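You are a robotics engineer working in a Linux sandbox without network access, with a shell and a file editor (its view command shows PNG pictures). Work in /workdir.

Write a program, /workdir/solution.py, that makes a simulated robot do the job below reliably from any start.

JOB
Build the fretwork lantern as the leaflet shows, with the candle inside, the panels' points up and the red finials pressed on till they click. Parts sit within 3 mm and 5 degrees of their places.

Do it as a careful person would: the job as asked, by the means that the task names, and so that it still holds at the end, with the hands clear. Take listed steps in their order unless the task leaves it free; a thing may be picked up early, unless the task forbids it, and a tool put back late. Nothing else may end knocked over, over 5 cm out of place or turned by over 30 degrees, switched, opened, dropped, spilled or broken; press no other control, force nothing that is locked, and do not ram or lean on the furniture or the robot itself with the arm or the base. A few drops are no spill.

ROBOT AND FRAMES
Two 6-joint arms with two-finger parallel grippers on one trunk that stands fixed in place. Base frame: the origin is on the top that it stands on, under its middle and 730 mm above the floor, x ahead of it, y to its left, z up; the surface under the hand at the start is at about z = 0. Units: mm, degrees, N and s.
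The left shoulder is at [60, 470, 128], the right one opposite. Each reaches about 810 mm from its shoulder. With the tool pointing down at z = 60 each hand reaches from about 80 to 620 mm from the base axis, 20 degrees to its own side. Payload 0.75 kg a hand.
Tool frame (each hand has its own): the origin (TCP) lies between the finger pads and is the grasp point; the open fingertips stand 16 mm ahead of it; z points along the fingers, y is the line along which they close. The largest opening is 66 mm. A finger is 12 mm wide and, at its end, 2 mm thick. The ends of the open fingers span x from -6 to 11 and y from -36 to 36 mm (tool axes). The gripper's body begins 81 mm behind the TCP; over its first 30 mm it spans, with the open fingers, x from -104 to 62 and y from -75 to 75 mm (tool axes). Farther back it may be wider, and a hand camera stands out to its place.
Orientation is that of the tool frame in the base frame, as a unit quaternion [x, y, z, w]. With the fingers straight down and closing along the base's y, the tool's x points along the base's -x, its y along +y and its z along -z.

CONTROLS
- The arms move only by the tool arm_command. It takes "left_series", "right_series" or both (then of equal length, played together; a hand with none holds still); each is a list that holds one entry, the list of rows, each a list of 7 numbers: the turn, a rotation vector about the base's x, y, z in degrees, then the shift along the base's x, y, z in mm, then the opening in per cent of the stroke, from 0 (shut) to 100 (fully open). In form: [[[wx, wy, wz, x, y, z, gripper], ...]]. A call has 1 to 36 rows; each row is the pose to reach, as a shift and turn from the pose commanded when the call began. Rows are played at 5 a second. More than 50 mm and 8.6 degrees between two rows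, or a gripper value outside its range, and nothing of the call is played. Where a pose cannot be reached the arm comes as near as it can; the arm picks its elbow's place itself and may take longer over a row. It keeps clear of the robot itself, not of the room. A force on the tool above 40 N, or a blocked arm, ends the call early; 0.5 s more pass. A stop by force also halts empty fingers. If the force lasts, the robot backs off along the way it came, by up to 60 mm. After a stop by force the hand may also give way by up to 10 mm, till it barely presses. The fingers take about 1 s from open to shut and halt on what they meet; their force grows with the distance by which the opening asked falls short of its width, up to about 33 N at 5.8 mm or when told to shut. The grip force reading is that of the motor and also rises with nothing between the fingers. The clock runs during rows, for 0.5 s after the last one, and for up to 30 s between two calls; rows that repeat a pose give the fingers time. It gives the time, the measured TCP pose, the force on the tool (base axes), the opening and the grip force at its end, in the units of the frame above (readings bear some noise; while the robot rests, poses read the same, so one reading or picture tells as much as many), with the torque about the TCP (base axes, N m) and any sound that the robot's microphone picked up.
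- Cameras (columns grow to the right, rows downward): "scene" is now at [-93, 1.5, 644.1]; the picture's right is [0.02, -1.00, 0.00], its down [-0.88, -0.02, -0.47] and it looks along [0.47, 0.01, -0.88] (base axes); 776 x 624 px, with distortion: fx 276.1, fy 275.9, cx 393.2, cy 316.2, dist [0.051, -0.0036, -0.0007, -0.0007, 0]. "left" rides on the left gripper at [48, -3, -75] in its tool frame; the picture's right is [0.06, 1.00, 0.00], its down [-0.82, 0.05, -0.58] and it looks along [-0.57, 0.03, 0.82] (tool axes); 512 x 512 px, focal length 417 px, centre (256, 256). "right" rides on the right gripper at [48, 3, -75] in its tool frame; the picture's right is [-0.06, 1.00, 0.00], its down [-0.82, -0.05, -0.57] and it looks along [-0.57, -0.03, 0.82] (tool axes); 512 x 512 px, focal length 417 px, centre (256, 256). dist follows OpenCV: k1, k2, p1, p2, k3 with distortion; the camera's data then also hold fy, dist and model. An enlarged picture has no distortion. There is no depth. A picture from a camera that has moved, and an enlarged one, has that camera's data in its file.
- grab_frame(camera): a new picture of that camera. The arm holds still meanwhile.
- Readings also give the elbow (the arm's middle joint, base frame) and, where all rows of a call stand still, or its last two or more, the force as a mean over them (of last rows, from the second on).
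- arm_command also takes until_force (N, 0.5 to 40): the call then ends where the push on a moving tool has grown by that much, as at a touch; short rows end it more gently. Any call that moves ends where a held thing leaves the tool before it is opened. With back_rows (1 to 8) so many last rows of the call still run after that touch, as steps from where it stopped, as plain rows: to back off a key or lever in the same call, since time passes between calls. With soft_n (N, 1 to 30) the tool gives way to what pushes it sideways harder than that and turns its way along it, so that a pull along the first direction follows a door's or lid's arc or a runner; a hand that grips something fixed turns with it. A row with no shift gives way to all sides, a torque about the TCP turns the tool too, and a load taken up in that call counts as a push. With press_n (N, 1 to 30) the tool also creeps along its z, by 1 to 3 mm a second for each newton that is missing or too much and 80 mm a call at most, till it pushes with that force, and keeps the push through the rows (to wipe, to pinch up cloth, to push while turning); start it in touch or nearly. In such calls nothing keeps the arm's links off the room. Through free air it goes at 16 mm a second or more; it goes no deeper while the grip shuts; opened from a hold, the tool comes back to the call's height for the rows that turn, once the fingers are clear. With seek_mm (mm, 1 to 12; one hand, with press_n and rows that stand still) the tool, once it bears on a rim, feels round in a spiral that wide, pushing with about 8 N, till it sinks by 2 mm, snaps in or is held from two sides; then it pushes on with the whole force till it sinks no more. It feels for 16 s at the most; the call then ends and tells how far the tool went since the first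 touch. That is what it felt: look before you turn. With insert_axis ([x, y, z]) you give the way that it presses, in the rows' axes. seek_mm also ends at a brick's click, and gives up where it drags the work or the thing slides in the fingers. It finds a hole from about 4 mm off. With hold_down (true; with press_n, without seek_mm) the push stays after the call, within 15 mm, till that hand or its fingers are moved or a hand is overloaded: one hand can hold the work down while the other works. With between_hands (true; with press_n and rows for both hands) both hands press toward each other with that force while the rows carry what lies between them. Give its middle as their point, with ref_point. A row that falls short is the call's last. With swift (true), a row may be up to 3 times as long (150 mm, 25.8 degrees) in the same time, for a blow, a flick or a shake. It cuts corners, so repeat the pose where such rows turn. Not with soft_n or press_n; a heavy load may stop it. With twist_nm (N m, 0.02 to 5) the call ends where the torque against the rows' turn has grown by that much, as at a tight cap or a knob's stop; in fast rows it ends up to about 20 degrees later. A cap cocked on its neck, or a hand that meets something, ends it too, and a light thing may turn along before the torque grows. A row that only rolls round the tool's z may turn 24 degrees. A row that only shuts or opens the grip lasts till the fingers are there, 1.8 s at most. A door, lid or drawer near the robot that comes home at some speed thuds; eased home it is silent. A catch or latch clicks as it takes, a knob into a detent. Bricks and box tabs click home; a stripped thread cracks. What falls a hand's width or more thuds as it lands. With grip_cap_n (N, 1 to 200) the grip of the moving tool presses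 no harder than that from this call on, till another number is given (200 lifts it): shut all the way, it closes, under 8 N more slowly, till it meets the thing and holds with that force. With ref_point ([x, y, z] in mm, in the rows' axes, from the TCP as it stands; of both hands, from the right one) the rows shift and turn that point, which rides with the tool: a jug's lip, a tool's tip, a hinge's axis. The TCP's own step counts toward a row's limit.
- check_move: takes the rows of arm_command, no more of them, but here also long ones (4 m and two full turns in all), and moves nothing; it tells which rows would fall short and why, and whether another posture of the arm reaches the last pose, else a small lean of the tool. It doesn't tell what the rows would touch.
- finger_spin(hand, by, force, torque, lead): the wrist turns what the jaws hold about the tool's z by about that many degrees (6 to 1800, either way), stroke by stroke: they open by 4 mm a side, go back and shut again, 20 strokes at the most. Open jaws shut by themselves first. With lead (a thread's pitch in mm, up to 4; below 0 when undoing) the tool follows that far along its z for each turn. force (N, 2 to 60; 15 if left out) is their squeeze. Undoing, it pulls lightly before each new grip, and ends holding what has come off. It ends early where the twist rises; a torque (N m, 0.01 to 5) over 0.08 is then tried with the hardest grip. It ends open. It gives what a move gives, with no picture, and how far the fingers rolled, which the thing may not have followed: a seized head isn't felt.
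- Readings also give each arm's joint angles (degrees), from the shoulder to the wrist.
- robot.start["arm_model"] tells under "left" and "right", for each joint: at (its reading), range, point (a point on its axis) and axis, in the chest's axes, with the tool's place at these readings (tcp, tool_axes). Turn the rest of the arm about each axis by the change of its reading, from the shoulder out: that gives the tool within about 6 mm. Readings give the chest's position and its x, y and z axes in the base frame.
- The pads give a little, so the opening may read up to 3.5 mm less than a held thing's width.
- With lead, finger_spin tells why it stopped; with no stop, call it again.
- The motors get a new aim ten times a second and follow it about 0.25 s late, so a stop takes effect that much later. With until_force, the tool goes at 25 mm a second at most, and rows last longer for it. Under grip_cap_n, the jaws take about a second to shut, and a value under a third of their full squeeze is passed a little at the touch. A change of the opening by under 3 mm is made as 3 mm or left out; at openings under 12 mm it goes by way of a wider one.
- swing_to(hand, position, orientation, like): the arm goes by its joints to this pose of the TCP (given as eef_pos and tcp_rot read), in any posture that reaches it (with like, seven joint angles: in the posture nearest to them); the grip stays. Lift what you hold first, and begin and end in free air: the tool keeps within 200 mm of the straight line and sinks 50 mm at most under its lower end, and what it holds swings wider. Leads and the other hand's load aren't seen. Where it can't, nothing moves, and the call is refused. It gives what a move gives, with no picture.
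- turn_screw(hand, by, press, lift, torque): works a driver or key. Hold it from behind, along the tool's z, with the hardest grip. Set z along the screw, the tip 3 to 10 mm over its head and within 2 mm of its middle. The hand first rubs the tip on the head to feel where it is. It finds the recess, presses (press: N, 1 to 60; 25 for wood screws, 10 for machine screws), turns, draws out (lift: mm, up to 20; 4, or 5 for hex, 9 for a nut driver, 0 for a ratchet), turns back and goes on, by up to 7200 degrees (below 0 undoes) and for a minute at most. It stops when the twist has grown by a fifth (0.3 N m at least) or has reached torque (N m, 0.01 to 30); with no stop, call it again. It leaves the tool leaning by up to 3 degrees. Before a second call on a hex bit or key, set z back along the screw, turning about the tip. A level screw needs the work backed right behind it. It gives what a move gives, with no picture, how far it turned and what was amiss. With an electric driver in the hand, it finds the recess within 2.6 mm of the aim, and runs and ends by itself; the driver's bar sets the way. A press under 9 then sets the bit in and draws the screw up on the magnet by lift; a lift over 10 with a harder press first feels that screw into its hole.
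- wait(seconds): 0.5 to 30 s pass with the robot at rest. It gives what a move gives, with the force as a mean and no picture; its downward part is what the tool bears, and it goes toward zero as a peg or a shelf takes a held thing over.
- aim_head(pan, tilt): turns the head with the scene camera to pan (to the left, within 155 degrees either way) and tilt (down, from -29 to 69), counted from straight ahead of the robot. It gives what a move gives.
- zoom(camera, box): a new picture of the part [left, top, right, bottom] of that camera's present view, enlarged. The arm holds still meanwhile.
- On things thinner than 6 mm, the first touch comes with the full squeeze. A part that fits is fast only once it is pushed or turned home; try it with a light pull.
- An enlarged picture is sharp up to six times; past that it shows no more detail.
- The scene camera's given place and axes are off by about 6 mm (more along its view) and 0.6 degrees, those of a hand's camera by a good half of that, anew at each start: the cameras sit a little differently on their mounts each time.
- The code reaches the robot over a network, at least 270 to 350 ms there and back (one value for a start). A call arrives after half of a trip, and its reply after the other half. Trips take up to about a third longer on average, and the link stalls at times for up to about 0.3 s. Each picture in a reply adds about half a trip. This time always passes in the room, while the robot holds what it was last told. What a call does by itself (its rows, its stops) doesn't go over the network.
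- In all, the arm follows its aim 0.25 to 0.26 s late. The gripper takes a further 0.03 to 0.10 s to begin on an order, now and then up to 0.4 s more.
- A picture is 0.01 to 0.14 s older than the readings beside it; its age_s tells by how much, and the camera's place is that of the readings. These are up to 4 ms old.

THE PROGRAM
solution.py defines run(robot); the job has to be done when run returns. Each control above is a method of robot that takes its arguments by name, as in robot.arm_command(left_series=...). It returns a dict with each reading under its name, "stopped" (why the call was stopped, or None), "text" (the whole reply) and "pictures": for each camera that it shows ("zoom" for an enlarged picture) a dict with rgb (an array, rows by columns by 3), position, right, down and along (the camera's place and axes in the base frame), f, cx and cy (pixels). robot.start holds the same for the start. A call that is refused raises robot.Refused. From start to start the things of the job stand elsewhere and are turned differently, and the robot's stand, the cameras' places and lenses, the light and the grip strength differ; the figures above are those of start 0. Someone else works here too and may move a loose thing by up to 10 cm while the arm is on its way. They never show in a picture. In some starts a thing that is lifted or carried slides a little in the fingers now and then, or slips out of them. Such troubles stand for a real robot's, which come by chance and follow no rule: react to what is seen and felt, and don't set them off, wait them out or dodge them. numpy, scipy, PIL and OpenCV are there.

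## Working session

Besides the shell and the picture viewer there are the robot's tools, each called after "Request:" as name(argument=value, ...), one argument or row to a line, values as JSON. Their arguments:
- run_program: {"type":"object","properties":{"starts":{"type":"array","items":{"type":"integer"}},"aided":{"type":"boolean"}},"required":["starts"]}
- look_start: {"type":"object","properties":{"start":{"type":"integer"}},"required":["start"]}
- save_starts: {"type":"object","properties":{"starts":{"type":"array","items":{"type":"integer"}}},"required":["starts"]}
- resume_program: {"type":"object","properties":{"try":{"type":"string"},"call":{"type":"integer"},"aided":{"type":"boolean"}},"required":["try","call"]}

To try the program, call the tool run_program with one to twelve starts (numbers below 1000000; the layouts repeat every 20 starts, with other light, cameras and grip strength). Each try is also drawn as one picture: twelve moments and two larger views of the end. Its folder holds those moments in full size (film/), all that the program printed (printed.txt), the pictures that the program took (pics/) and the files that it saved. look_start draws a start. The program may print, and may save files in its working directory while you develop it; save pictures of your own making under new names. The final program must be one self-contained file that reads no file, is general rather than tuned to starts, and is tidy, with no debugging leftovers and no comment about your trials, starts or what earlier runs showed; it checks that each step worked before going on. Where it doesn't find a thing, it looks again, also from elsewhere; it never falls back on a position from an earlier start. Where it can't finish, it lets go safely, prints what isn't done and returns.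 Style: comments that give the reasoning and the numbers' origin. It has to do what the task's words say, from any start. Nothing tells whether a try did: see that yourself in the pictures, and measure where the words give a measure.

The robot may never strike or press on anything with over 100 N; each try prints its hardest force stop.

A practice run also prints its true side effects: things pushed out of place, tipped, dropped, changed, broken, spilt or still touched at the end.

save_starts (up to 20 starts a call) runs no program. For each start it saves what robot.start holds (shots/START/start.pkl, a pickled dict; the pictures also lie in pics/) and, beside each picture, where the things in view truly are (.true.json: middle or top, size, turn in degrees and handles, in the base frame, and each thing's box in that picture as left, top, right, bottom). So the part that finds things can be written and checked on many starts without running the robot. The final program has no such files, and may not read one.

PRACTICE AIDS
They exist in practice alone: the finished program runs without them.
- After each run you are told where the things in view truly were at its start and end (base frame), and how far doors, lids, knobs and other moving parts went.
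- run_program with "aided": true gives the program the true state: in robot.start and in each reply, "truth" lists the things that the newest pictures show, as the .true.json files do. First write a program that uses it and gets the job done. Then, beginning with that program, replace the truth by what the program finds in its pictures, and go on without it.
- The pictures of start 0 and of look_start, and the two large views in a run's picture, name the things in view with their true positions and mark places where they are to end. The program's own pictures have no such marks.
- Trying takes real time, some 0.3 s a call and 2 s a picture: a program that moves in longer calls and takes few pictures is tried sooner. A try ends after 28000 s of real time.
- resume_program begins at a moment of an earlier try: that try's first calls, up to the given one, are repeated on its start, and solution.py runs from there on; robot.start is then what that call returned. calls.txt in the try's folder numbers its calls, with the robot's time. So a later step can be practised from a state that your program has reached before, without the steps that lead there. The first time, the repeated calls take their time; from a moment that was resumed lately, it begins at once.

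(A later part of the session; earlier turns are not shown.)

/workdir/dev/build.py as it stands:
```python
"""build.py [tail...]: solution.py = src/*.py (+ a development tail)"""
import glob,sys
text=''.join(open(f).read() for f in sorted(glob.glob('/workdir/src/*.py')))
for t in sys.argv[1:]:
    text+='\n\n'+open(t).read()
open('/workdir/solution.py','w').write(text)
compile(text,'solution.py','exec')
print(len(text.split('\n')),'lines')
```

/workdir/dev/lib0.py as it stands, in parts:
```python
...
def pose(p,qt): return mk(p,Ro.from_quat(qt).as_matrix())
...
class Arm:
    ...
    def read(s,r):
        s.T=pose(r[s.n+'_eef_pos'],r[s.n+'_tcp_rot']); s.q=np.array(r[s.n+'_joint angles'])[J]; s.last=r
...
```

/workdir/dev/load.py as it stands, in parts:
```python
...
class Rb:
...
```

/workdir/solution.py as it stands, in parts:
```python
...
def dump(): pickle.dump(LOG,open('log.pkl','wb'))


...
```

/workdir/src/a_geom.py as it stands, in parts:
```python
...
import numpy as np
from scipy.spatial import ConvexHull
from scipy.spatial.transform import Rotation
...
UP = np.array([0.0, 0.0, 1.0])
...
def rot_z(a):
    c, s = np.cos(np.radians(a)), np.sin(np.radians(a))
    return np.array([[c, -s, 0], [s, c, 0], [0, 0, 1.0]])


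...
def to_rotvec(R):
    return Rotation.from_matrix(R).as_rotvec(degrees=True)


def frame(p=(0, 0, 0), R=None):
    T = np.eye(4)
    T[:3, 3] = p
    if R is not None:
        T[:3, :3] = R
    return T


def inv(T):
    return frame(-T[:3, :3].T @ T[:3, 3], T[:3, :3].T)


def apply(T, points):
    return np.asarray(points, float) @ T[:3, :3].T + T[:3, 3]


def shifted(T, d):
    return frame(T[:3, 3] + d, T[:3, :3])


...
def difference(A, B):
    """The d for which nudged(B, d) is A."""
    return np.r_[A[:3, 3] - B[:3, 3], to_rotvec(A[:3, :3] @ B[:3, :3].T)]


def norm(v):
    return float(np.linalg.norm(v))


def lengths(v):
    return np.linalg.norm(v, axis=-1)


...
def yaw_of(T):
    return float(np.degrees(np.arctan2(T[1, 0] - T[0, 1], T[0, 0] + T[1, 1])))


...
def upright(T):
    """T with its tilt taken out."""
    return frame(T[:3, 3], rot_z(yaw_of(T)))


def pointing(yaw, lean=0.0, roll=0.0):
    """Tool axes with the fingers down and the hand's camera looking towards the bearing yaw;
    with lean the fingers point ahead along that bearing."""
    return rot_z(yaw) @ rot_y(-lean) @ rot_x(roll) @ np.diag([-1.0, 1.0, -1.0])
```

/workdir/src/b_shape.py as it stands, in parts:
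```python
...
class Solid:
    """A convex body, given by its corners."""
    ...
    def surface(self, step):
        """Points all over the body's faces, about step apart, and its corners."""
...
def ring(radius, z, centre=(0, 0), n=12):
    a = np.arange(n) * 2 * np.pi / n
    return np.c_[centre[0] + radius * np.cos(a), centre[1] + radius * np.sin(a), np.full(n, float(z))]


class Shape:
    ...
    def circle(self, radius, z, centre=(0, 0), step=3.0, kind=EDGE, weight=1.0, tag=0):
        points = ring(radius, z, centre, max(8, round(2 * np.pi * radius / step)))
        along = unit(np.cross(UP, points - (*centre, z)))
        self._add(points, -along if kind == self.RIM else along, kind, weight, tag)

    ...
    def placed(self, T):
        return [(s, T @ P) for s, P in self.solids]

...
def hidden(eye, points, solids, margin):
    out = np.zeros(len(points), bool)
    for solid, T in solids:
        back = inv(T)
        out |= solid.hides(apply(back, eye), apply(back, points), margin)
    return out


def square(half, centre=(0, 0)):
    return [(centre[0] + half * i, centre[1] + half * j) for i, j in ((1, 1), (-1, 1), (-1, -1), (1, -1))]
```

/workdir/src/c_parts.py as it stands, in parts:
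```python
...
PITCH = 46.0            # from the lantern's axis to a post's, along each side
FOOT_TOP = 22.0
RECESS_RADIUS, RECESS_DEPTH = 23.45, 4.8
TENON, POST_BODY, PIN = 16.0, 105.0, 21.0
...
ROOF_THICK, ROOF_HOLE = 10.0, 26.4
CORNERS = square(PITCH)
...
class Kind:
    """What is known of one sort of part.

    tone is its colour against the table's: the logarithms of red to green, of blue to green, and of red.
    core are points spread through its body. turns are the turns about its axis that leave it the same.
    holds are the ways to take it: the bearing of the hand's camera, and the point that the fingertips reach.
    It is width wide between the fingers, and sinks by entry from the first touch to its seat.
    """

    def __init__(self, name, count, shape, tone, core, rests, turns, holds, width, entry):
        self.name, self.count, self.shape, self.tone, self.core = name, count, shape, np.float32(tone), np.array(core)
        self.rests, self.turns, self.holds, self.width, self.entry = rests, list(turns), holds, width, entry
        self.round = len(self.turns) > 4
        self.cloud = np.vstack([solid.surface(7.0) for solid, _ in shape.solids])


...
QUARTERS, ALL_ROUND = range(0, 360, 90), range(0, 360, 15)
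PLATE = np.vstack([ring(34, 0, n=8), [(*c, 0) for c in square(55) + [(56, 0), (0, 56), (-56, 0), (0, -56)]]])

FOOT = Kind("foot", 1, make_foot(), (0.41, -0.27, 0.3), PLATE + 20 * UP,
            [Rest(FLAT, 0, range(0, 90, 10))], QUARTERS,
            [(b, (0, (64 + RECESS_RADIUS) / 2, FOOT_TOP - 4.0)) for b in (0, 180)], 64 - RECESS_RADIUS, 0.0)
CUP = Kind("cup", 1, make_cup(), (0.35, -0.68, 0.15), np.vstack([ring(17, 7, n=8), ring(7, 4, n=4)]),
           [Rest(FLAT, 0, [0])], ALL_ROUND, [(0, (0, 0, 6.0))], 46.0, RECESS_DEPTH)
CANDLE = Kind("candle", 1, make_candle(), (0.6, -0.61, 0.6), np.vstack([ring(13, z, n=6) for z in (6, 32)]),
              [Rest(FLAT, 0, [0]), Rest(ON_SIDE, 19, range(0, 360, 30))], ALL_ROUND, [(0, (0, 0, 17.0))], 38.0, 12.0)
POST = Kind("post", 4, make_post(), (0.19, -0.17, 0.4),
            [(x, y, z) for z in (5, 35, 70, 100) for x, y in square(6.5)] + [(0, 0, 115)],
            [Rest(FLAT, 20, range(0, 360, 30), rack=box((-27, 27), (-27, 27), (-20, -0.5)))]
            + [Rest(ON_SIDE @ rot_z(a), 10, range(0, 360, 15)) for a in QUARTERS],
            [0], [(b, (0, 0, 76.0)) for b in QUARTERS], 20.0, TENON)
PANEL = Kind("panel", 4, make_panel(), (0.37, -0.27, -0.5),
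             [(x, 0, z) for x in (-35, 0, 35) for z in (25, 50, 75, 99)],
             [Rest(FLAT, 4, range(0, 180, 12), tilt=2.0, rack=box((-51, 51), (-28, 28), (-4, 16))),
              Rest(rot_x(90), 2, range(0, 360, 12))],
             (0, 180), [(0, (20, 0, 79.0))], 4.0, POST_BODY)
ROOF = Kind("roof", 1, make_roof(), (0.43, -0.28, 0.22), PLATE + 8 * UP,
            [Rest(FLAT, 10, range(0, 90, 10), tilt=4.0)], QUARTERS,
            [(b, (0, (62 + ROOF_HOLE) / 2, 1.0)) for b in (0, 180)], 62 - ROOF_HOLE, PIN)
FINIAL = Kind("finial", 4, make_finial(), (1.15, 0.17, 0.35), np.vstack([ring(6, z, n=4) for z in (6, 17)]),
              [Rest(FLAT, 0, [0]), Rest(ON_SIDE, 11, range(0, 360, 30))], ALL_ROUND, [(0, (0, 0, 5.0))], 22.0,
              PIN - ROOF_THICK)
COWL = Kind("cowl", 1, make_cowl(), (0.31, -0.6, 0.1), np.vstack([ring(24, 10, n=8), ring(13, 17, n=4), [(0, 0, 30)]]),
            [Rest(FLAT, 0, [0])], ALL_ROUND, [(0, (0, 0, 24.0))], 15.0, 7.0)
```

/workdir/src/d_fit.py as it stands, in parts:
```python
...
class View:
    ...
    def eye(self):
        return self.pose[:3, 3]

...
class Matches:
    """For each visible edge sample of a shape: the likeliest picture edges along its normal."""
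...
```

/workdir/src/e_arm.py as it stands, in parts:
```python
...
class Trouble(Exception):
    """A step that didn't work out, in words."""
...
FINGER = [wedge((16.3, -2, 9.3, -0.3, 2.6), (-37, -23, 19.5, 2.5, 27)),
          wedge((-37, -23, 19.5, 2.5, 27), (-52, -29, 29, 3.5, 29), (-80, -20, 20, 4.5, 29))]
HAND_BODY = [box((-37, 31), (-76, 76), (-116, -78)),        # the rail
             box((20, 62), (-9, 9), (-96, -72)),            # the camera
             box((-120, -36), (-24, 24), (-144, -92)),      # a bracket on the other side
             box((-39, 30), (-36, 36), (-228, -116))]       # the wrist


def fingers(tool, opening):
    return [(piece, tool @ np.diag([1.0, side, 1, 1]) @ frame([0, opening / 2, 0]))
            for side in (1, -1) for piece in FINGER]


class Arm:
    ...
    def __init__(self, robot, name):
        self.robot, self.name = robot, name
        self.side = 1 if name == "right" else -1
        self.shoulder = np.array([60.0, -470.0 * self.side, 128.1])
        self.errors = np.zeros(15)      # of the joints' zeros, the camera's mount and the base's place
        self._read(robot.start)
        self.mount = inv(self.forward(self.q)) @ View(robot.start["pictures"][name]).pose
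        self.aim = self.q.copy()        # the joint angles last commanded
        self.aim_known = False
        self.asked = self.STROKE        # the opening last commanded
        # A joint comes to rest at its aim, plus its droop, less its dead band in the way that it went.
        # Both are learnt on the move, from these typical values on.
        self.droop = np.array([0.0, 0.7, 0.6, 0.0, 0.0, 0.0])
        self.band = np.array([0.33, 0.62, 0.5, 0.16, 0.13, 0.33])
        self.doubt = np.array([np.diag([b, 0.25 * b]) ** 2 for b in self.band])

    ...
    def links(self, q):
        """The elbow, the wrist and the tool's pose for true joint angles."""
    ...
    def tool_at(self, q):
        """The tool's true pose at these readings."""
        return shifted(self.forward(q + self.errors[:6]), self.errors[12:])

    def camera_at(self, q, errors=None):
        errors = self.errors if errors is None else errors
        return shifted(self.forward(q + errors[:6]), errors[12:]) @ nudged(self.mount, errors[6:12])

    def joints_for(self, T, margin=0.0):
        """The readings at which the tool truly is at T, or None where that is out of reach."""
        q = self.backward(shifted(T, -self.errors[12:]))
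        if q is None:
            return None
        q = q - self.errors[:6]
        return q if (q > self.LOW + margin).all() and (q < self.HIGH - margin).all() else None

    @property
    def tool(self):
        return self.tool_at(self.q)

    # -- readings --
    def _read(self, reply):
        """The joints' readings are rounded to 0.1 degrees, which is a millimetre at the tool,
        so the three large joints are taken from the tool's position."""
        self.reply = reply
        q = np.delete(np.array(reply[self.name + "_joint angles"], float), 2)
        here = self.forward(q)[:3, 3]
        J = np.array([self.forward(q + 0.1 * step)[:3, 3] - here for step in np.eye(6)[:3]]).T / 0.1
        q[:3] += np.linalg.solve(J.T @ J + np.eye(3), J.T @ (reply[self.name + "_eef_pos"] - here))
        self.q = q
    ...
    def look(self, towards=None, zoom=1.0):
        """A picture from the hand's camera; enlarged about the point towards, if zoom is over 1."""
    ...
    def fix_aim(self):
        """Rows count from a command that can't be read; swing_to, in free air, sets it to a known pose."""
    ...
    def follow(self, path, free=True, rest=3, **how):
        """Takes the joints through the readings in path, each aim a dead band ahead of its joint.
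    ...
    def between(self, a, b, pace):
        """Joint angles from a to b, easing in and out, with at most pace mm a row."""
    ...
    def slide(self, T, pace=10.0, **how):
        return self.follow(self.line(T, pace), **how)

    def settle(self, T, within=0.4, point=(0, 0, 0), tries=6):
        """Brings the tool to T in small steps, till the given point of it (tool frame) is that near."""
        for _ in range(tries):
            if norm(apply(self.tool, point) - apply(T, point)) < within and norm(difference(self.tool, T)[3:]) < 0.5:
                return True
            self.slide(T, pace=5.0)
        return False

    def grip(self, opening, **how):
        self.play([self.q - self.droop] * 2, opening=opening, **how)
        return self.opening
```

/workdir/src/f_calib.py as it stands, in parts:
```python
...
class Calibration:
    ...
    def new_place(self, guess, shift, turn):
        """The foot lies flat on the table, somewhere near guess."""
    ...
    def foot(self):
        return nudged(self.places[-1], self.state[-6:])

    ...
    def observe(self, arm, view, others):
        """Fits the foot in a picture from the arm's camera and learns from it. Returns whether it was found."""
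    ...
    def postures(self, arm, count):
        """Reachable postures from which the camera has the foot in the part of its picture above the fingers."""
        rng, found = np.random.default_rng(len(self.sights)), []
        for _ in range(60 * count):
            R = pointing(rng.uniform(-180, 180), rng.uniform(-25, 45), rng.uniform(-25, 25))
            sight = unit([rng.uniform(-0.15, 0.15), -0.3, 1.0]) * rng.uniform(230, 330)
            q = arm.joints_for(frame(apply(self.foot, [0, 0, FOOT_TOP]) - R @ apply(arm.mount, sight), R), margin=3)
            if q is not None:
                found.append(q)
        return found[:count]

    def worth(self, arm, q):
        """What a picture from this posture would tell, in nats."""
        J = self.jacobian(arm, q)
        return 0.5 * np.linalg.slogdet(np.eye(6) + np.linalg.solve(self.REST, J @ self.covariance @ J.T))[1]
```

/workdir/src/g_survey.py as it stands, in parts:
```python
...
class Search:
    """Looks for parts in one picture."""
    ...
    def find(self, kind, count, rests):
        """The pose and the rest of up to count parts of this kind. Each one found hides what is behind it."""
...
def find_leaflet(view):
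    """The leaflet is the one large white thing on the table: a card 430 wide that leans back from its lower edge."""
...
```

```bash
cd /workdir && python3 - <<'E'
s=open('src/c_parts.py').read()
s=s.replace("[(0, (20, 0, 79.0))]","[(0, (-15, 0, z)) for z in (72.0, 60.0)]")
open('src/c_parts.py','w').write(s)
s=open('src/e_arm.py').read()
s=s.replace('''        self.asked = self.STROKE        # the opening last commanded
''','''        self.asked = self.STROKE        # the opening last commanded
        self.load, self.hold = None, None       # the thing in the fingers, and its pose in the tool frame
''')
s=s.replace('''def fingers(tool, opening):
    return [(piece, tool @ np.diag([1.0, side, 1, 1]) @ frame([0, opening / 2, 0]))
            for side in (1, -1) for piece in FINGER]
''','''PAD = np.array([3.5, 0.0, 12.0])        # where the fingers press on what they hold


def fingers(tool, opening):
    return [(piece, tool @ np.diag([1.0, side, 1, 1]) @ frame([0, opening / 2, 0]))
            for side in (1, -1) for piece in FINGER]
''').replace("(-228, -116))]       # the wrist\n\n\nPAD","(-228, -116))]       # the wrist\nPAD")
s=s.replace('''    # -- readings --
''','''    def solids(self):
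        """The hand and the forearm, as something for the other arm to keep clear of."""
        elbow, wrist, _ = self.links(self.q + self.errors[:6])
        forearm = Solid([end + corner for end in (elbow, wrist) for corner in itertools.product((-40, 40), repeat=3)])
        return [(forearm, frame())] + [(piece, self.tool) for piece in HAND_BODY] + fingers(self.tool, self.opening)

    # -- readings --
''')
open('src/e_arm.py','w').write(s)
E
cat > src/h_plan.py <<'E'


# ----------------------------------------------------------------------------
# Planning: which arm takes a part and how, and by what way it gets there.
# ----------------------------------------------------------------------------
class Thing:
    """A part of the kit. Once built in, it moves with the foot, and seat is its pose in the foot's frame."""

    def __init__(self, kind, pose, rest):
        self.kind, self.pose, self.rest = kind, pose, rest
        self.seat = None

    def solids(self):
        return self.kind.shape.placed(self.pose)


FINGER_POINTS = np.vstack([piece.surface(step) for piece, step in zip(FINGER, (4.0, 8.0))])
BODY_POINTS = np.vstack([piece.surface(11.0) for piece in HAND_BODY])
# The head's mast, and the arms' own bases with their plates.
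STAND = [(Solid(np.vstack([ring(46, 0), ring(30, 60), ring(30, 700)])), frame())] + [
    (Solid(np.vstack([ring(r, z) for r, z in profile])), frame([60, y, 0]))
    for y in (470, -470) for profile in (((118, 0), (118, 14)), ((80, 0), (80, 80), (60, 170)))]


class Room:
    """Tells how much room an arm has, with its fingers at some opening and maybe a part in them."""

    def __init__(self, arm, solids, opening, load=None, hold=None):
        self.arm = arm
        self.planes = [np.c_[s.planes[:, :3] @ T[:3, :3].T, s.planes[:, 3] - s.planes[:, :3] @ T[:3, :3].T @ T[:3, 3]]
                       for s, T in solids]
        corners = [apply(T, s.corners) for s, T in solids]
        self.low, self.high = np.array([c.min(axis=0) for c in corners]), np.array([c.max(axis=0) for c in corners])
        finger = FINGER_POINTS + (0, opening / 2, 0)
        self.points = np.vstack([finger, finger * (1, -1, 1), BODY_POINTS])
        # The fingertips are known best; farther up the hand, up to 6 mm are kept in reserve.
        self.reserve = np.clip((10 - self.points[:, 2]) / 15, 0, 6)
        if load is not None:
            self.points = np.vstack([self.points, apply(hold, load.cloud)])
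            self.reserve = np.r_[self.reserve, np.zeros(len(load.cloud))]
        self.reserve = np.r_[self.reserve, np.full(8, 45.0)]        # the forearm's half thickness

    def at(self, q, enough):
        """The least gap at these readings; any gap over enough counts as enough."""
        elbow, wrist, tool = self.arm.links(q + self.arm.errors[:6])
        points = np.vstack([apply(tool, self.points), np.linspace(wrist, 0.6 * elbow + 0.4 * wrist, 8)])
        points += self.arm.errors[12:]
        gap = min(enough, (points[:, 2] - self.reserve).min())
        low, high = points - (self.reserve + enough)[:, None], points + (self.reserve + enough)[:, None]
        for k in np.flatnonzero(((self.low < high.max(axis=0)) & (self.high > low.min(axis=0))).all(axis=1)):
            near = ((low < self.high[k]) & (high > self.low[k])).all(axis=1)
            if near.any():
                planes = self.planes[k]
                gap = min(gap, ((points[near] @ planes[:, :3].T + planes[:, 3]).max(axis=1) - self.reserve[near]).min())
        return gap

    def along(self, T, way, enough):
        """The least gap as the tool moves from T by way; below zero where that is out of reach."""
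        path = [self.arm.joints_for(shifted(T, way * t), margin=1.0) for t in np.linspace(1, 0, 2 + int(norm(way) / 12))]
        return -99.0 if any(q is None for q in path) else min(self.at(q, enough) for q in path)

    def way_up(self, q, margin):
        """Joint angles straight up from q, to where the arm has margin to spare."""
        path, T = [q], self.arm.tool_at(q)
        least = min(self.at(q, margin), 3.0) - 1.0
        while (gap := self.at(path[-1], margin)) < margin:
            path.append(self.arm.joints_for(shifted(T, 10.0 * len(path) * UP), margin=-1.0))
            if path[-1] is None or gap < least:
                return None
        return path

    def is_clear(self, a, b, margin):
        steps = int(np.abs(b - a) @ SWEEP / max(margin, 12)) + 2
        order = sorted(np.linspace(0, 1, steps + 1)[1:-1], key=lambda t: abs(t - 0.5) * 7 % 1)
        return all(self.at(a + (b - a) * t, margin) >= 0.9 * margin for t in order)

    def vias(self, a, b, margin):
        """Postures to pass on the way from a to b: the shortest way through a web of random ones."""
        if self.is_clear(a, b, margin):
            return [a, b]
        rng = np.random.default_rng(0)
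        drawn = a + (b - a) * rng.uniform(-0.1, 1.1, (90, 1)).clip(0, 1) + rng.normal(size=(90, 6)) * (9, 10, 12, 0, 10, 0)
        drawn = np.clip(drawn - np.outer(rng.uniform(0, 1, 90), (0, 18, 0, 0, 0, 0)), Arm.LOW + 1, Arm.HIGH - 1)
        nodes = np.array([a, b] + [q for q in drawn if self.at(q, margin + 5) >= margin + 5])
        cost = lengths((nodes[:, None] - nodes[None]) * SWEEP) + 60.0
        checked = set()
        for _ in range(150):
            distance, before = dijkstra(cost, indices=1, return_predecessors=True)
            if not np.isfinite(distance[0]):
                break
            way = [0]
            while way[-1] != 1:
                way.append(before[way[-1]])
            for i, j in zip(way, way[1:]):
                if (i, j) not in checked and not self.is_clear(nodes[i], nodes[j], margin):
                    cost[i, j] = cost[j, i] = np.inf
                    break
                checked.add((i, j))
            else:
                return list(nodes[way])
        return None

    def route(self, q):
        """Rows of joint angles from where the arm is to q: up, across and down, with as much room as can be had."""
        for margin in (24.0, 14.0, 7.0):
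            up, down = self.way_up(self.arm.q, margin), self.way_up(q, margin)
            vias = self.vias(up[-1], down[-1], margin) if up and down else None
            if vias:
                across = [row for a, b in zip(vias, vias[1:]) for row in self.arm.between(a, b, pace=1.4 * margin + 2)]
                return up[1:] + across + down[-2::-1]
        raise Trouble(f"the {self.arm.name} arm has no free way there")


SWEEP = np.array([8.0, 9.0, 7.5, 3.5, 4.5, 2.0])        # mm that the hand sweeps for a degree of each joint, at most


def strain(q):
    """A price on postures near the joints' limits, where the arm is stretched or clumsy."""
    over = [q[0] - 68, 48 - q[2], abs(q[3]) - 80, 30 - q[4], q[4] - 112, abs(q[5]) - 140]
    return float((np.maximum(over, 0) / (6, 14, 50, 12, 10, 25)) @ np.maximum(over, 0) / 12)


def grasp_pose(hold, lean):
    """The tool's pose in a part's frame. A leaning fingertip is raised so that its corner goes no lower."""
    bearing, point = hold
    R, a = pointing(bearing, lean), np.radians(lean)
    return frame(np.add(point, (4.0 * np.cos(a) + 5.5 * abs(np.sin(a))) * UP) - R @ PAD, R)


class Plan:
    """Which arm takes a part, the tool's pose in the part's frame, and the part's pose before and after."""
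    LEANS = (0, 10, -10, 20, -20, 30, -30, 38, -38, 45, 51, 56)
    BACK_OFF = 45.0     # the hand looks at a part from this far back, and leaves it that way

    def __init__(self, arm, grasp, source, goal, cost):
        self.arm, self.grasp, self.source, self.goal, self.cost = arm, grasp, source, goal, cost


def open_for(kind):
    return kind.width + 14.0


def best_station(room, poses, grasp, rise, limit):
    """Of a part's poses, the one at which this grasp comes cheapest, and its price.
    The hand must have room to move along its fingers, and straight up by rise."""
    priced = []
    for P in poses:
        ends = [room.arm.joints_for(shifted(P @ grasp, h * UP), margin=2.0) for h in (0, rise)]
        if ends[0] is not None and ends[1] is not None:
            priced.append((max(strain(q) for q in ends) + (ends[0][3] / 150) ** 2 + (ends[0][5] / 250) ** 2, P, ends[0]))
    best = (limit, None)
    for price, P, q in sorted(priced, key=lambda entry: entry[0]):
        if price >= best[0]:
            break
        T = P @ grasp
        gap = room.at(q, 8.0)
        if gap > 0.3:
            gap = min(room.along(T, -Plan.BACK_OFF * T[:3, 2], 8.0), room.along(T, rise * UP, 8.0))
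        if gap > 0.3 and price + (8.0 - gap) / 3 < best[0]:
            best = (price + (8.0 - gap) / 3, P)
    return best


def turned(kind, poses):
    return [P @ frame(R=rot_z(a)) for P in poses for a in kind.turns]


def make_plan(arms, solids, kind, sources, lift, goals, rise, leans=Plan.LEANS):
    """The cheapest way to take a part at one of sources, lift it, and lower it from rise to one of goals."""
    best = Plan(None, None, None, None, 99.0)
    sources, goals = turned(kind, sources), turned(kind, goals)
    rooms = [Room(arm, solids(arm), open_for(kind)) for arm in arms]
    for lean, room, hold in itertools.product(leans, rooms, kind.holds):
        grasp, price = grasp_pose(hold, lean), (lean / 22) ** 2
        there, goal = best_station(room, goals, grasp, rise, best.cost - price)
        if goal is not None:
            here, source = best_station(room, sources, grasp, lift, best.cost - price - there)
            if source is not None:
                best = Plan(room.arm, grasp, source, goal, price + here + there)
    return best if best.arm else None
E
sed -i 's/^from scipy.spatial import ConvexHull/from scipy.sparse.csgraph import dijkstra\nfrom scipy.spatial import ConvexHull/' src/a_geom.py
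cat > dev/t_plan.py <<'E'
exec(open('/workdir/dev/load.py').read())
KINDS={k.name:k for k in (FOOT,CUP,CANDLE,POST,PANEL,ROOF,FINIAL,COWL)}
rb=Rb(0); L,R=Arm(rb,'left'),Arm(rb,'right')
seats={CUP:[frame([0,0,17.2])],CANDLE:[frame([0,0,19])],POST:[frame(R=rot_z(a))@frame([46,46,22]) for a in QUARTERS],PANEL:[frame(R=rot_z(a))@frame([0,46,22]) for a in QUARTERS],
 ROOF:[frame([0,0,127])],FINIAL:[frame([*c,137]) for c in CORNERS],COWL:[frame([0,0,130])]}
def place_cost(F,solids):
    out=[]; solids=solids+FOOT.shape.placed(F)
    for kind,ss in seats.items():
        row=[]
        for S in ss:
            c=[]
            for arm in (L,R):
                room=Room(arm,solids,open_for(kind)); b=20
                for lean in Plan.LEANS[:7]:
                    for hold in kind.holds:
                        p=(lean/22)**2; b=min(b,p+best_station(room,turned(kind,[F@S]),grasp_pose(hold,lean),kind.entry+(35 if kind is PANEL else 15),b-p)[0])
                c.append(b)
            row.append(c); solids=solids+kind.shape.placed(F@S)
        out.append('%s %.1f/%.1f'%(kind.name[:3],*np.max(row,axis=0)))
    return ' '.join(out)
for x,y in ((200,60),(240,60),(240,20),(280,60),(280,0),(200,0),(170,0),(320,40)):
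    for yaw in (0,23,45,68):
        t=time.time(); print(x,y,yaw,place_cost(frame([x,y,0],rot_z(yaw)),STAND),round(time.time()-t,1))
E
python3 dev/t_plan.py
```

```text
200 60 0 cup 2.3/2.6 can 1.3/1.6 pos 0.9/20.0 pan 20.0/20.0 roo 0.0/0.3 fin 1.9/3.1 cow 0.1/0.8 2.6
200 60 23 cup 2.3/2.6 can 1.3/1.6 pos 0.6/20.0 pan 20.0/20.0 roo 0.0/0.2 fin 1.5/3.1 cow 0.1/0.8 2.6
200 60 45 cup 2.3/2.6 can 1.3/1.6 pos 1.1/3.0 pan 20.0/20.0 roo 0.0/0.5 fin 1.9/3.0 cow 0.1/0.8 2.5
200 60 68 cup 2.3/2.6 can 1.3/1.6 pos 1.1/20.0 pan 1.6/20.0 roo 0.0/0.3 fin 1.9/3.2 cow 0.1/0.8 2.7
240 60 0 cup 2.2/2.4 can 1.2/1.4 pos 0.3/20.0 pan 0.5/20.0 roo 0.0/0.1 fin 1.2/2.9 cow 0.0/0.8 3.3
240 60 23 cup 2.2/2.4 can 1.2/1.4 pos 0.3/2.2 pan 0.4/20.0 roo 0.0/0.3 fin 1.2/2.8 cow 0.0/0.8 3.3
240 60 45 cup 2.2/2.4 can 1.2/1.4 pos 0.4/20.0 pan 0.4/20.0 roo 0.0/0.2 fin 1.2/2.9 cow 0.0/0.8 3.3
240 60 68 cup 2.2/2.4 can 1.2/1.4 pos 0.3/20.0 pan 0.5/20.0 roo 0.0/0.3 fin 1.3/3.0 cow 0.0/0.8 3.3
240 20 0 cup 2.2/2.2 can 1.2/1.2 pos 0.4/2.2 pan 20.0/20.0 roo 0.0/0.1 fin 1.3/1.9 cow 0.0/0.2 3.4
240 20 23 cup 2.2/2.2 can 1.2/1.2 pos 0.4/1.1 pan 20.0/20.0 roo 0.0/0.0 fin 1.3/1.8 cow 0.0/0.2 3.3
240 20 45 cup 2.2/2.2 can 1.2/1.2 pos 0.5/1.7 pan 5.4/20.0 roo 0.0/0.0 fin 1.3/1.8 cow 0.0/0.2 3.2
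240 20 68 cup 2.2/2.2 can 1.2/1.2 pos 0.5/20.0 pan 3.7/20.0 roo 0.0/0.2 fin 1.4/1.9 cow 0.0/0.2 3.3
280 60 0 cup 2.2/2.4 can 1.2/1.4 pos 0.0/1.9 pan 0.7/20.0 roo 0.0/0.3 fin 1.2/2.9 cow 0.0/0.8 3.6
280 60 23 cup 2.2/2.4 can 1.2/1.4 pos 0.0/4.2 pan 1.7/20.0 roo 0.0/0.2 fin 1.0/3.0 cow 0.0/0.8 3.4
280 60 45 cup 2.2/2.4 can 1.2/1.4 pos 0.0/20.0 pan 1.0/20.0 roo 0.0/0.3 fin 1.2/2.9 cow 0.0/0.8 3.5
280 60 68 cup 2.2/2.4 can 1.2/1.4 pos 0.1/1.7 pan 0.5/20.0 roo 0.0/0.5 fin 1.2/2.9 cow 0.0/0.8 3.6
280 0 0 cup 2.2/2.2 can 1.2/1.2 pos 0.8/0.8 pan 20.0/20.0 roo 0.0/0.0 fin 1.8/1.8 cow 0.2/0.2 3.5
280 0 23 cup 2.2/2.2 can 1.2/1.2 pos 0.3/0.9 pan 20.0/20.0 roo 0.1/0.0 fin 1.8/1.8 cow 0.2/0.2 3.5
280 0 45 cup 2.2/2.2 can 1.2/1.2 pos 0.7/0.7 pan 20.0/20.0 roo 0.0/0.0 fin 1.8/1.8 cow 0.2/0.2 3.4
280 0 68 cup 2.2/2.2 can 1.2/1.2 pos 0.9/0.3 pan 20.0/20.0 roo 0.0/0.1 fin 1.8/1.8 cow 0.2/0.2 3.6
200 0 0 cup 2.5/2.5 can 1.5/1.5 pos 1.2/1.2 pan 20.0/20.0 roo 0.0/0.0 fin 2.1/2.1 cow 0.3/0.3 2.5
200 0 23 cup 2.5/2.5 can 1.5/1.5 pos 1.0/2.5 pan 20.0/20.0 roo 0.0/0.1 fin 2.0/2.1 cow 0.3/0.3 2.7
200 0 45 cup 2.5/2.5 can 1.5/1.5 pos 1.4/1.4 pan 20.0/20.0 roo 0.0/0.0 fin 2.1/2.1 cow 0.3/0.3 2.6
200 0 68 cup 2.5/2.5 can 1.5/1.5 pos 2.5/1.0 pan 20.0/20.0 roo 0.1/0.0 fin 2.1/2.0 cow 0.3/0.3 2.7
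170 0 0 cup 2.7/2.7 can 1.7/1.7 pos 2.1/2.1 pan 20.0/20.0 roo 0.2/0.2 fin 3.0/3.0 cow 0.5/0.5 2.0
170 0 23 cup 2.7/2.7 can 1.7/1.7 pos 2.0/20.0 pan 20.0/20.0 roo 0.2/0.3 fin 3.0/3.1 cow 0.5/0.5 2.4
170 0 45 cup 2.7/2.7 can 1.7/1.7 pos 2.4/2.4 pan 20.0/20.0 roo 0.2/0.2 fin 3.1/3.1 cow 0.5/0.5 2.0
170 0 68 cup 2.7/2.7 can 1.7/1.7 pos 20.0/2.0 pan 20.0/20.0 roo 0.3/0.2 fin 3.1/3.0 cow 0.5/0.5 2.1
320 40 0 cup 2.2/2.4 can 1.2/1.4 pos 0.3/2.0 pan 4.8/20.0 roo 0.0/0.3 fin 1.8/2.9 cow 0.0/0.8 3.1
320 40 23 cup 2.2/2.4 can 1.2/1.4 pos 0.2/2.9 pan 20.0/20.0 roo 0.0/0.2 fin 1.2/3.0 cow 0.0/0.8 2.9
320 40 45 cup 2.2/2.4 can 1.2/1.4 pos 0.2/1.9 pan 20.0/20.0 roo 0.0/0.3 fin 1.4/2.8 cow 0.0/0.8 3.1
320 40 68 cup 2.2/2.4 can 1.2/1.4 pos 0.4/1.8 pan 2.9/20.0 roo 0.0/0.4 fin 1.8/2.8 cow 0.0/0.8 3.2
```

```bash
cd /workdir && python3 - <<'E'
s=open('src/c_parts.py').read()
s=s.replace('''    It is width wide between the fingers, and sinks by entry from the first touch to its seat.
''','''    It is width wide between the fingers, and sinks by entry from the first touch to one of its seats,
    which are poses in the foot's frame.
''')
s=s.replace("holds, width, entry):","holds, width, entry, seats):")
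s=s.replace("        self.round =","        self.seats = seats\n        self.round =")
s=s.replace("PLATE = np.vstack","""EAVES = FOOT_TOP + POST_BODY


def four(*place):
    return [frame(R=rot_z(a)) @ frame(place) for a in QUARTERS]


PLATE = np.vstack""")
s=s.replace("64 - RECESS_RADIUS, 0.0)","64 - RECESS_RADIUS, 0.0, [])")
s=s.replace("46.0, RECESS_DEPTH)","46.0, RECESS_DEPTH,\n           [frame([0, 0, FOOT_TOP - RECESS_DEPTH])])")
s=s.replace("38.0, 12.0)","38.0, 12.0,\n              [frame([0, 0, FOOT_TOP - RECESS_DEPTH + 2])])")
s=s.replace("20.0, TENON)","20.0, TENON, four(PITCH, PITCH, FOOT_TOP))")
s=s.replace("4.0, POST_BODY)","4.0, POST_BODY, four(0, PITCH, FOOT_TOP))")
s=s.replace("62 - ROOF_HOLE, PIN)","62 - ROOF_HOLE, PIN, [frame([0, 0, EAVES])])")
s=s.replace("PIN - ROOF_THICK)","PIN - ROOF_THICK, four(PITCH, PITCH, EAVES + ROOF_THICK))")
s=s.replace("15.0, 7.0)","15.0, 7.0, [frame([0, 0, EAVES + ROOF_THICK - 7])])")
s+='''KIT = (FOOT, CUP, CANDLE, POST, PANEL, ROOF, FINIAL, COWL)      # in the leaflet's order
'''
open('src/c_parts.py','w').write(s)
s=open('src/f_calib.py').read()
s=s.replace("* rng.uniform(230, 330)","* rng.uniform(230, 360)")
open('src/f_calib.py','w').write(s)
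E
cat > src/i_cell.py <<'E'


# ----------------------------------------------------------------------------
# The work table: what stands on it, and the moves that every step is made of.
# ----------------------------------------------------------------------------
class Table:
    def __init__(self, robot):
        self.robot = robot
        self.arms = [Arm(robot, "left"), Arm(robot, "right")]
        self.calibration = Calibration(self.arms)
        self.things, self.fixed = [], list(STAND)
        self.foot = None
        self.head_error = np.zeros(3)       # where the head's camera puts things, less where they are

    # -- what is where --
    def solids(self, arm=None, but=()):
        """All that is in an arm's way, or that may hide something from it."""
        held = [each.load for each in self.arms]
        out = self.fixed + [s for thing in self.things if thing not in but and thing not in held for s in thing.solids()]
        return out + [s for other in self.arms if arm not in (None, other) for s in other.solids()]

    def loose(self, kind):
        return [thing for thing in self.things if thing.kind is kind and thing.seat is None]

    def built(self, kind=None):
        return [thing for thing in self.things if kind in (None, thing.kind) and thing.seat is not None]

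    def put(self, thing, pose):
        thing.pose = pose
        if thing is self.foot:
            for part in self.built():
                part.pose = pose @ part.seat
        elif thing.seat is not None:
            thing.seat = inv(self.foot.pose) @ pose

    def refit(self, view, thing, sigma, least=0.7, guesses=None):
        """Brings a thing's pose up to date from a picture, if that shows enough of it."""
        others = self.solids(but=[thing])
        fit = max((fit_pose([view], thing.kind.shape, guess, sigma, others, tries=700 if sigma[0] < 3 else 2500)
                   for guess in guesses or [thing.pose]), key=lambda fit: fit.merit)
        found = fit.support >= least and fit.count >= 25
        if found:
            self.put(thing, fit.pose)
        return found

    # -- the head's view --
    def head_view(self):
        for arm in self.arms:
            self.park(arm)
        view = overview(self.robot)
        view.pose = shifted(view.pose, -self.head_error)
        return view

    def survey(self):
        """Finds the kit as it is laid out, and the racks, the roof's rest and the leaflet round it."""
        self.robot.aim_head(pan=0, tilt=62)
        view = self.head_view()
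        self.fixed += find_leaflet(view)
        search = Search(view, self.fixed)
        for kind in (POST, PANEL, FOOT, ROOF, COWL, CUP, CANDLE, FINIAL):       # the tall ones hide the others
            self.things += [Thing(kind, *found) for found in search.find(kind, kind.count, kind.rests[:1])]
        self.fixed += [(thing.rest.rack, upright(thing.pose)) for thing in self.things if thing.rest.rack]
        self.foot = next(iter(self.loose(FOOT)), None)

    # -- moves --
    def room(self, arm, but=()):
        return Room(arm, self.solids(arm, but), max(arm.opening, arm.asked), arm.load and arm.load.kind, arm.hold)

    def check(self, arm, played):
        if not played:
            raise Trouble(f"the {arm.name} arm was stopped: {arm.reply['stopped'] or 'out of reach'}")

    def go(self, arm, q, opening=None):
        arm.fix_aim()
        if opening is not None:
            arm.asked = opening
        self.check(arm, arm.follow(self.room(arm).route(q)))

    def park(self, arm):
        """Beside its own base, the arm is out of the other's way and of the head's view."""
        q = arm.joints_for(frame([250, -430 * arm.side, 260], pointing(0)))
        if np.abs(q - arm.q).max() > 8:
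            self.go(arm, q)

    def use(self, arm):
        for other in self.arms:
            if other is not arm:
                self.park(other)

    def reach(self, arm, T):
        q = arm.joints_for(T)
        if q is None:
            raise Trouble(f"the {arm.name} arm can't reach that far")
        return q

    # -- calibration --
    def calibrate(self, arm, enough):
        """Looks at the foot from one posture after another, each the most telling, till none tells enough."""
        cal, misses = self.calibration, 0
        self.use(arm)
        for _ in range(12):
            room, solids = self.room(arm), self.solids(but=[self.foot])
            marks = apply(cal.foot, [(*c, FOOT_TOP) for c in CORNERS + square(62)])
            choice = [q for q in cal.postures(arm, 70) if room.at(q, 45.0) >= 45.0
                      and hidden(arm.camera_at(q)[:3, 3], marks, solids, 3.0).sum() < 2][:35]
            if not choice or misses > 2:
                break
            q = max(choice, key=lambda q: cal.worth(arm, q) - np.abs(q - arm.q).max() / 100)
            if cal.worth(arm, q) < enough:
                break
            self.go(arm, q)
            misses += not cal.observe(arm, arm.look(), solids)
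            self.put(self.foot, cal.foot)

    # -- taking and leaving --
    def see(self, arm, towards=None, zoom=1.0):
        """A picture from the hand, and from it the pose of what the hand holds."""
        view = arm.look(towards, zoom)
        if arm.load:
            shape, others = arm.load.kind.shape, self.solids()
            for sigma in ([1.2, 1.2, 1.2, 1.2, 1.2, 1.2], [5, 5, 5, 6, 6, 6]):
                fit = fit_pose([view], shape, view.tool @ arm.hold, sigma, others, tries=700 if sigma[0] < 3 else 4000)
                if fit.support > 0.65:
                    break
            else:
                raise Trouble(f"the {arm.load.kind.name} isn't in the fingers as it should be")
            arm.load.pose, arm.hold = fit.pose, inv(view.tool) @ fit.pose
            view.screens = view.screens + [(solid, T) for solid, T in arm.load.solids()]
        return view

    def vantage(self, arm, T, margin):
        """The nearest pose back along the fingers from T where the hand has this margin."""
        room = self.room(arm)
        for back in np.arange(Plan.BACK_OFF, 140, 10):
            for up in (0, 15):
                q = arm.joints_for(shifted(T, up * UP - back * T[:3, 2]))
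                if q is not None and room.at(q, margin) >= margin:
                    return q
        return self.reach(arm, shifted(T, -Plan.BACK_OFF * T[:3, 2]))

    def take(self, thing, plan, lift):
        """Looks at the thing from close by, grips it and lifts it."""
        arm, kind = plan.arm, thing.kind
        turn = inv(thing.pose) @ plan.source
        self.use(arm)
        arm.asked = open_for(kind)
        self.go(arm, self.vantage(arm, plan.source @ plan.grasp, 12.0))
        if not self.refit(arm.look(), thing, [5, 5, 2.5, thing.rest.sigma[3], thing.rest.sigma[4], 0.1 if kind.round else 2]):
            raise Trouble(f"the {kind.name} isn't where it was")
        T = thing.pose @ turn @ plan.grasp
        self.check(arm, arm.slide(shifted(T, -25 * T[:3, 2]), pace=8))
        self.check(arm, arm.slide(T, pace=6))
        arm.settle(T, within=1.0, tries=2)
        hold = inv(arm.tool) @ thing.pose @ turn
        if not -4.5 < arm.grip(0.0) - kind.width < 1.5:
            raise Trouble(f"the fingers didn't close on the {kind.name}")
        hold[1, 3] = inv(plan.grasp)[1, 3]          # the fingers centre what they close on
        arm.load, arm.hold, thing.seat = thing, hold, None
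        self.check(arm, arm.slide(shifted(arm.tool, lift * UP), pace=4, free=False))
        self.see(arm)

    def leave(self, arm):
        """Opens the fingers and draws them back. The thing is taken to stay where the hand had it."""
        thing = arm.load
        thing.pose = arm.tool @ arm.hold
        arm.load = arm.hold = None
        arm.grip(open_for(thing.kind))
        self.check(arm, arm.slide(shifted(arm.tool, -Plan.BACK_OFF * arm.tool[:3, 2]), pace=8, free=False))
        return thing
E
cat > dev/common.py <<'E'
# ---- development helpers ----
import pickle,time,sys,os
np.set_printoptions(precision=2,suppress=True,linewidth=200)
class Counted:
    def __init__(s,robot,n=0): s.__dict__.update(r=robot,n=n,start=robot.start,Refused=robot.Refused,clock=0.)
    def __getattr__(s,k):
        def call(**a):
            s.n+=1; r=getattr(s.r,k)(**a); s.clock=r.get('clock',s.clock)
            odd=[l for l in r['text'].split('\n') if not l.startswith(('left_','right_','chest','head','clock'))] if k not in('zoom','grab_frame') else []
            if odd or r['stopped']: log('   !',k,r['stopped'],odd)
            s.last=r
            return r
        return call
ROBOT=[None]
def log(*a):
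    with open('log.txt','a') as f: print('%d %.0f'%(ROBOT[0].n,ROBOT[0].clock),*a,file=f)
class Pk(pickle.Pickler):
    def persistent_id(s,o):
        if isinstance(o,Counted): return 'robot'
        if isinstance(o,Kind): return o.name
        if isinstance(o,Rest): return [(k.name,i) for k in KIT for i,r in enumerate(k.rests) if r is o][0]
        if isinstance(o,type) and o.__name__ in globals() and globals()[o.__name__] is o: return '#'+o.__name__
class Un(pickle.Unpickler):
    def persistent_load(s,i):
        K={k.name:k for k in KIT}
        return ROBOT[0] if i=='robot' else K[i[0]].rests[i[1]] if isinstance(i,tuple) else globals()[i[1:]] if i[0]=='#' else K[i]
def checkpoint(job,name):
    with open('cp_%s.pkl'%name,'wb') as f: Pk(f).dump((ROBOT[0].n,job))
    log('checkpoint',name)
def begin(robot,cls):
    ROBOT[0]=Counted(robot)
    if robot.start['clock']>0:
        n,job=Un(open(open('/workdir/dev/resume.txt').read().strip(),'rb')).load(); ROBOT[0].n=n
        return job
    return cls(ROBOT[0])
def brief(T): return np.r_[T[:3,3],to_rotvec(T[:3,:3])].round(1).tolist()
_overview=overview
def overview(robot):
    v=_overview(robot); pickle.dump(dict(rgb=cv2.imencode('.png',v.rgb)[1],position=v.pose[:3,3],right=v.pose[:3,0],down=v.pose[:3,1],along=v.pose[:3,2],f=v.f,cx=v.centre[0]+.5,cy=v.centre[1]+.5),open('ov%d.pkl'%ROBOT[0].n,'wb')); return v
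_fit_pose=fit_pose
FITS=[]
_look=Arm.look
def _lk(self,*a,**k):
    v=_look(self,*a,**k); v.n=ROBOT[0].n; return v
Arm.look=_lk
def fit_pose(views,shape,guess,sigma,others=(),tries=1500):
    f=_fit_pose(views,shape,guess,sigma,others,tries); v=views[0]
    if hasattr(v,'n'):
        name=next((k.name for k in KIT if k.shape is shape),'?')
        m=Matches(v,shape,f.pose,others,np.eye(6)*1e-3)
        if m.count:
            if not hasattr(v,'drawn'): v.drawn=cv2.resize(v.rgb,None,fx=1.5,fy=1.5,interpolation=cv2.INTER_CUBIC)
            hit=((np.abs(m.offset)<2*np.hypot(.55,.1*m.scale)[:,None])&(m.strength>.25)).any(axis=1)
            for u,h in zip(m.uv,hit): cv2.circle(v.drawn,tuple(int(x) for x in np.round(((u+.5)*1.5-.5)*16)),16,(0,255,255) if h else (255,0,255),-1,cv2.LINE_AA,4)
            os.makedirs('fit',exist_ok=True); cv2.imwrite('fit/%04d.jpg'%v.n,v.drawn[...,::-1])
        with open('fits.txt','a') as o: print(v.n,name,'%.2f %d'%(f.support,f.count),'moved',difference(f.pose,guess),'sd',f.sigma,file=o)
    return f
E
cat > dev/t_foot.py <<'E'
def run(robot):
    job=begin(robot,Table); L,R=job.arms
    job.survey(); log([(t.kind.name,*t.pose[:3,3].round()) for t in job.things])
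    job.calibration.new_place(frame(job.foot.pose[:3,3]*(1,1,0),rot_z(yaw_of(job.foot.pose))),8,1.5); seen=job.foot.pose[:3,3]
    job.calibrate(R,1.5); job.calibrate(L,1.5); log(L.errors,R.errors)
    job.head_error=seen-job.foot.pose[:3,3]
    for t in job.things:
        if t is not job.foot: t.pose=shifted(t.pose,-job.head_error)
    job.fixed=STAND+[(s,shifted(T,-job.head_error)) for s,T in job.fixed[len(STAND):]]
    checkpoint(job,'cal')
    goal=frame([245,62,0],rot_z(0))
    plan=make_plan(job.arms,lambda arm:job.solids(but=[job.foot]),FOOT,[job.foot.pose],12,[goal],12); log(plan.arm.name,plan.cost,brief(plan.grasp))
    arm=plan.arm
    job.take(job.foot,plan,12); log('held',brief(job.foot.pose),arm.opening)
    for up in (15,15):
        arm.slide(shifted(arm.tool,up*UP),pace=5); job.see(arm); log('held',brief(job.foot.pose),brief(arm.hold),arm.opening)
    arm.slide(shifted(plan.goal,15*UP)@inv(arm.hold),pace=8); job.see(arm); log('held',brief(job.foot.pose),brief(arm.hold),arm.opening)
    arm.slide(shifted(plan.goal,-2*UP)@inv(arm.hold),pace=3,free=False); job.leave(arm)
    job.refit(arm.look(),job.foot,[3,3,1,.5,.5,2]); log(brief(job.foot.pose))
    job.put(job.foot,frame(job.foot.pose[:3,3]*(1,1,0),rot_z(yaw_of(job.foot.pose))))
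    job.calibration.new_place(job.foot.pose,3,1); job.calibrate(L,1.5); job.calibrate(R,1.5); log(brief(job.foot.pose))
    checkpoint(job,'foot')
E
python3 dev/build.py dev/common.py dev/t_foot.py
```

```text
1470 lines
```

Request:
run_program(
  starts=[0],
)

```text
start 0: the program crashed; ended at 15 s after 12 calls; force stops 0; side effects: none; picture: runs/020_start0/film.png
truly, at the start (base frame, mm): lantern foot middle [220.0, 24.0, 11.0], turned 168.0 degrees; grooved post middle [173.0, 336.0, 75.0], turned 0.0 degrees; fretwork panel middle [303.0, 322.0, 56.0], turned 0.0 degrees; grooved post middle [173.0, 282.0, 75.0], turned 90.0 degrees; fretwork panel middle [303.0, 268.0, 56.0], turned 0.0 degrees; grooved post middle [173.0, 228.0, 75.0], turned -90.0 degrees; fretwork panel middle [303.0, 218.0, 56.0], turned 0.0 degrees; grooved post middle [173.0, 174.0, 75.0], turned 0.0 degrees; fretwork panel middle [303.0, 168.0, 56.0], turned 0.0 degrees; brass candle cup middle [429.0, -285.0, 7.0], turned 40.0 degrees; votive candle middle [160.0, -102.0, 20.0], turned -34.0 degrees; lantern roof middle [348.0, -155.0, 17.0], turned -90.0 degrees; brass cowl middle [40.0, -316.0, 20.0], turned -137.0 degrees; wooden finial middle [341.0, -352.0, 12.0], turned -132.0 degrees; wooden finial middle [384.0, 98.0, 12.0], turned -40.0 degrees; wooden finial middle [362.0, 46.0, 12.0], turned -123.0 degrees
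truly, at the end (base frame, mm): lantern foot middle [220.0, 24.0, 11.0], turned 168.0 degrees; grooved post middle [173.0, 336.0, 75.0], turned 0.0 degrees; fretwork panel middle [303.0, 322.0, 56.0], turned 0.0 degrees; grooved post middle [173.0, 282.0, 75.0], turned 90.0 degrees; fretwork panel middle [303.0, 268.0, 56.0], turned 0.0 degrees; grooved post middle [173.0, 228.0, 75.0], turned -90.0 degrees; fretwork panel middle [303.0, 218.0, 56.0], turned 0.0 degrees; grooved post middle [173.0, 174.0, 75.0], turned 0.0 degrees; fretwork panel middle [303.0, 168.0, 56.0], turned 0.0 degrees; brass candle cup middle [429.0, -285.0, 7.0], turned 40.0 degrees; votive candle middle [160.0, -102.0, 20.0], turned -34.0 degrees; lantern roof middle [348.0, -155.0, 17.0], turned -90.0 degrees; brass cowl middle [40.0, -316.0, 20.0], turned -137.0 degrees; wooden finial middle [341.0, -352.0, 12.0], turned -132.0 degrees; wooden finial middle [384.0, 98.0, 12.0], turned -40.0 degrees; wooden finial middle [362.0, 46.0, 12.0], turned -123.0 degrees
Traceback (most recent call last):
  File "solution.py", line 1451, in run
    job.calibration.new_place(frame(job.foot.pose[:3,3]*(1,1,0),rot_z(yaw_of(job.foot.pose))),8,1.5); seen=job.foot.pose[:3,3]
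                                    ^^^^^^^^^^^^^
AttributeError: 'NoneType' object has no attribute 'pose'
```

```bash
cd /workdir && cat runs/020_start0/log.txt | cut -c1-400; tail -8 runs/020_start0/fits.txt
```

```text
3 6    ! arm_command None ["left joints allow a turn about the tool's z of: [180.0, -160.0]"]
5 11    ! arm_command None ["right joints allow a turn about the tool's z of: [160.0, -180.0]"]
12 11 [('post', np.float64(168.0), np.float64(339.0), np.float64(22.0)), ('post', np.float64(168.0), np.float64(175.0), np.float64(23.0)), ('post', np.float64(168.0), np.float64(285.0), np.float64(22.0)), ('post', np.float64(168.0), np.float64(230.0), np.float64(23.0)), ('panel', np.float64(300.0), np.float64(273.0), np.float64(6.0)), ('panel', np.float64(303.0), np.float64(224.0), np.float64(4.0)tail: cannot open 'runs/020_start0/fits.txt' for reading: No such file or directory
```

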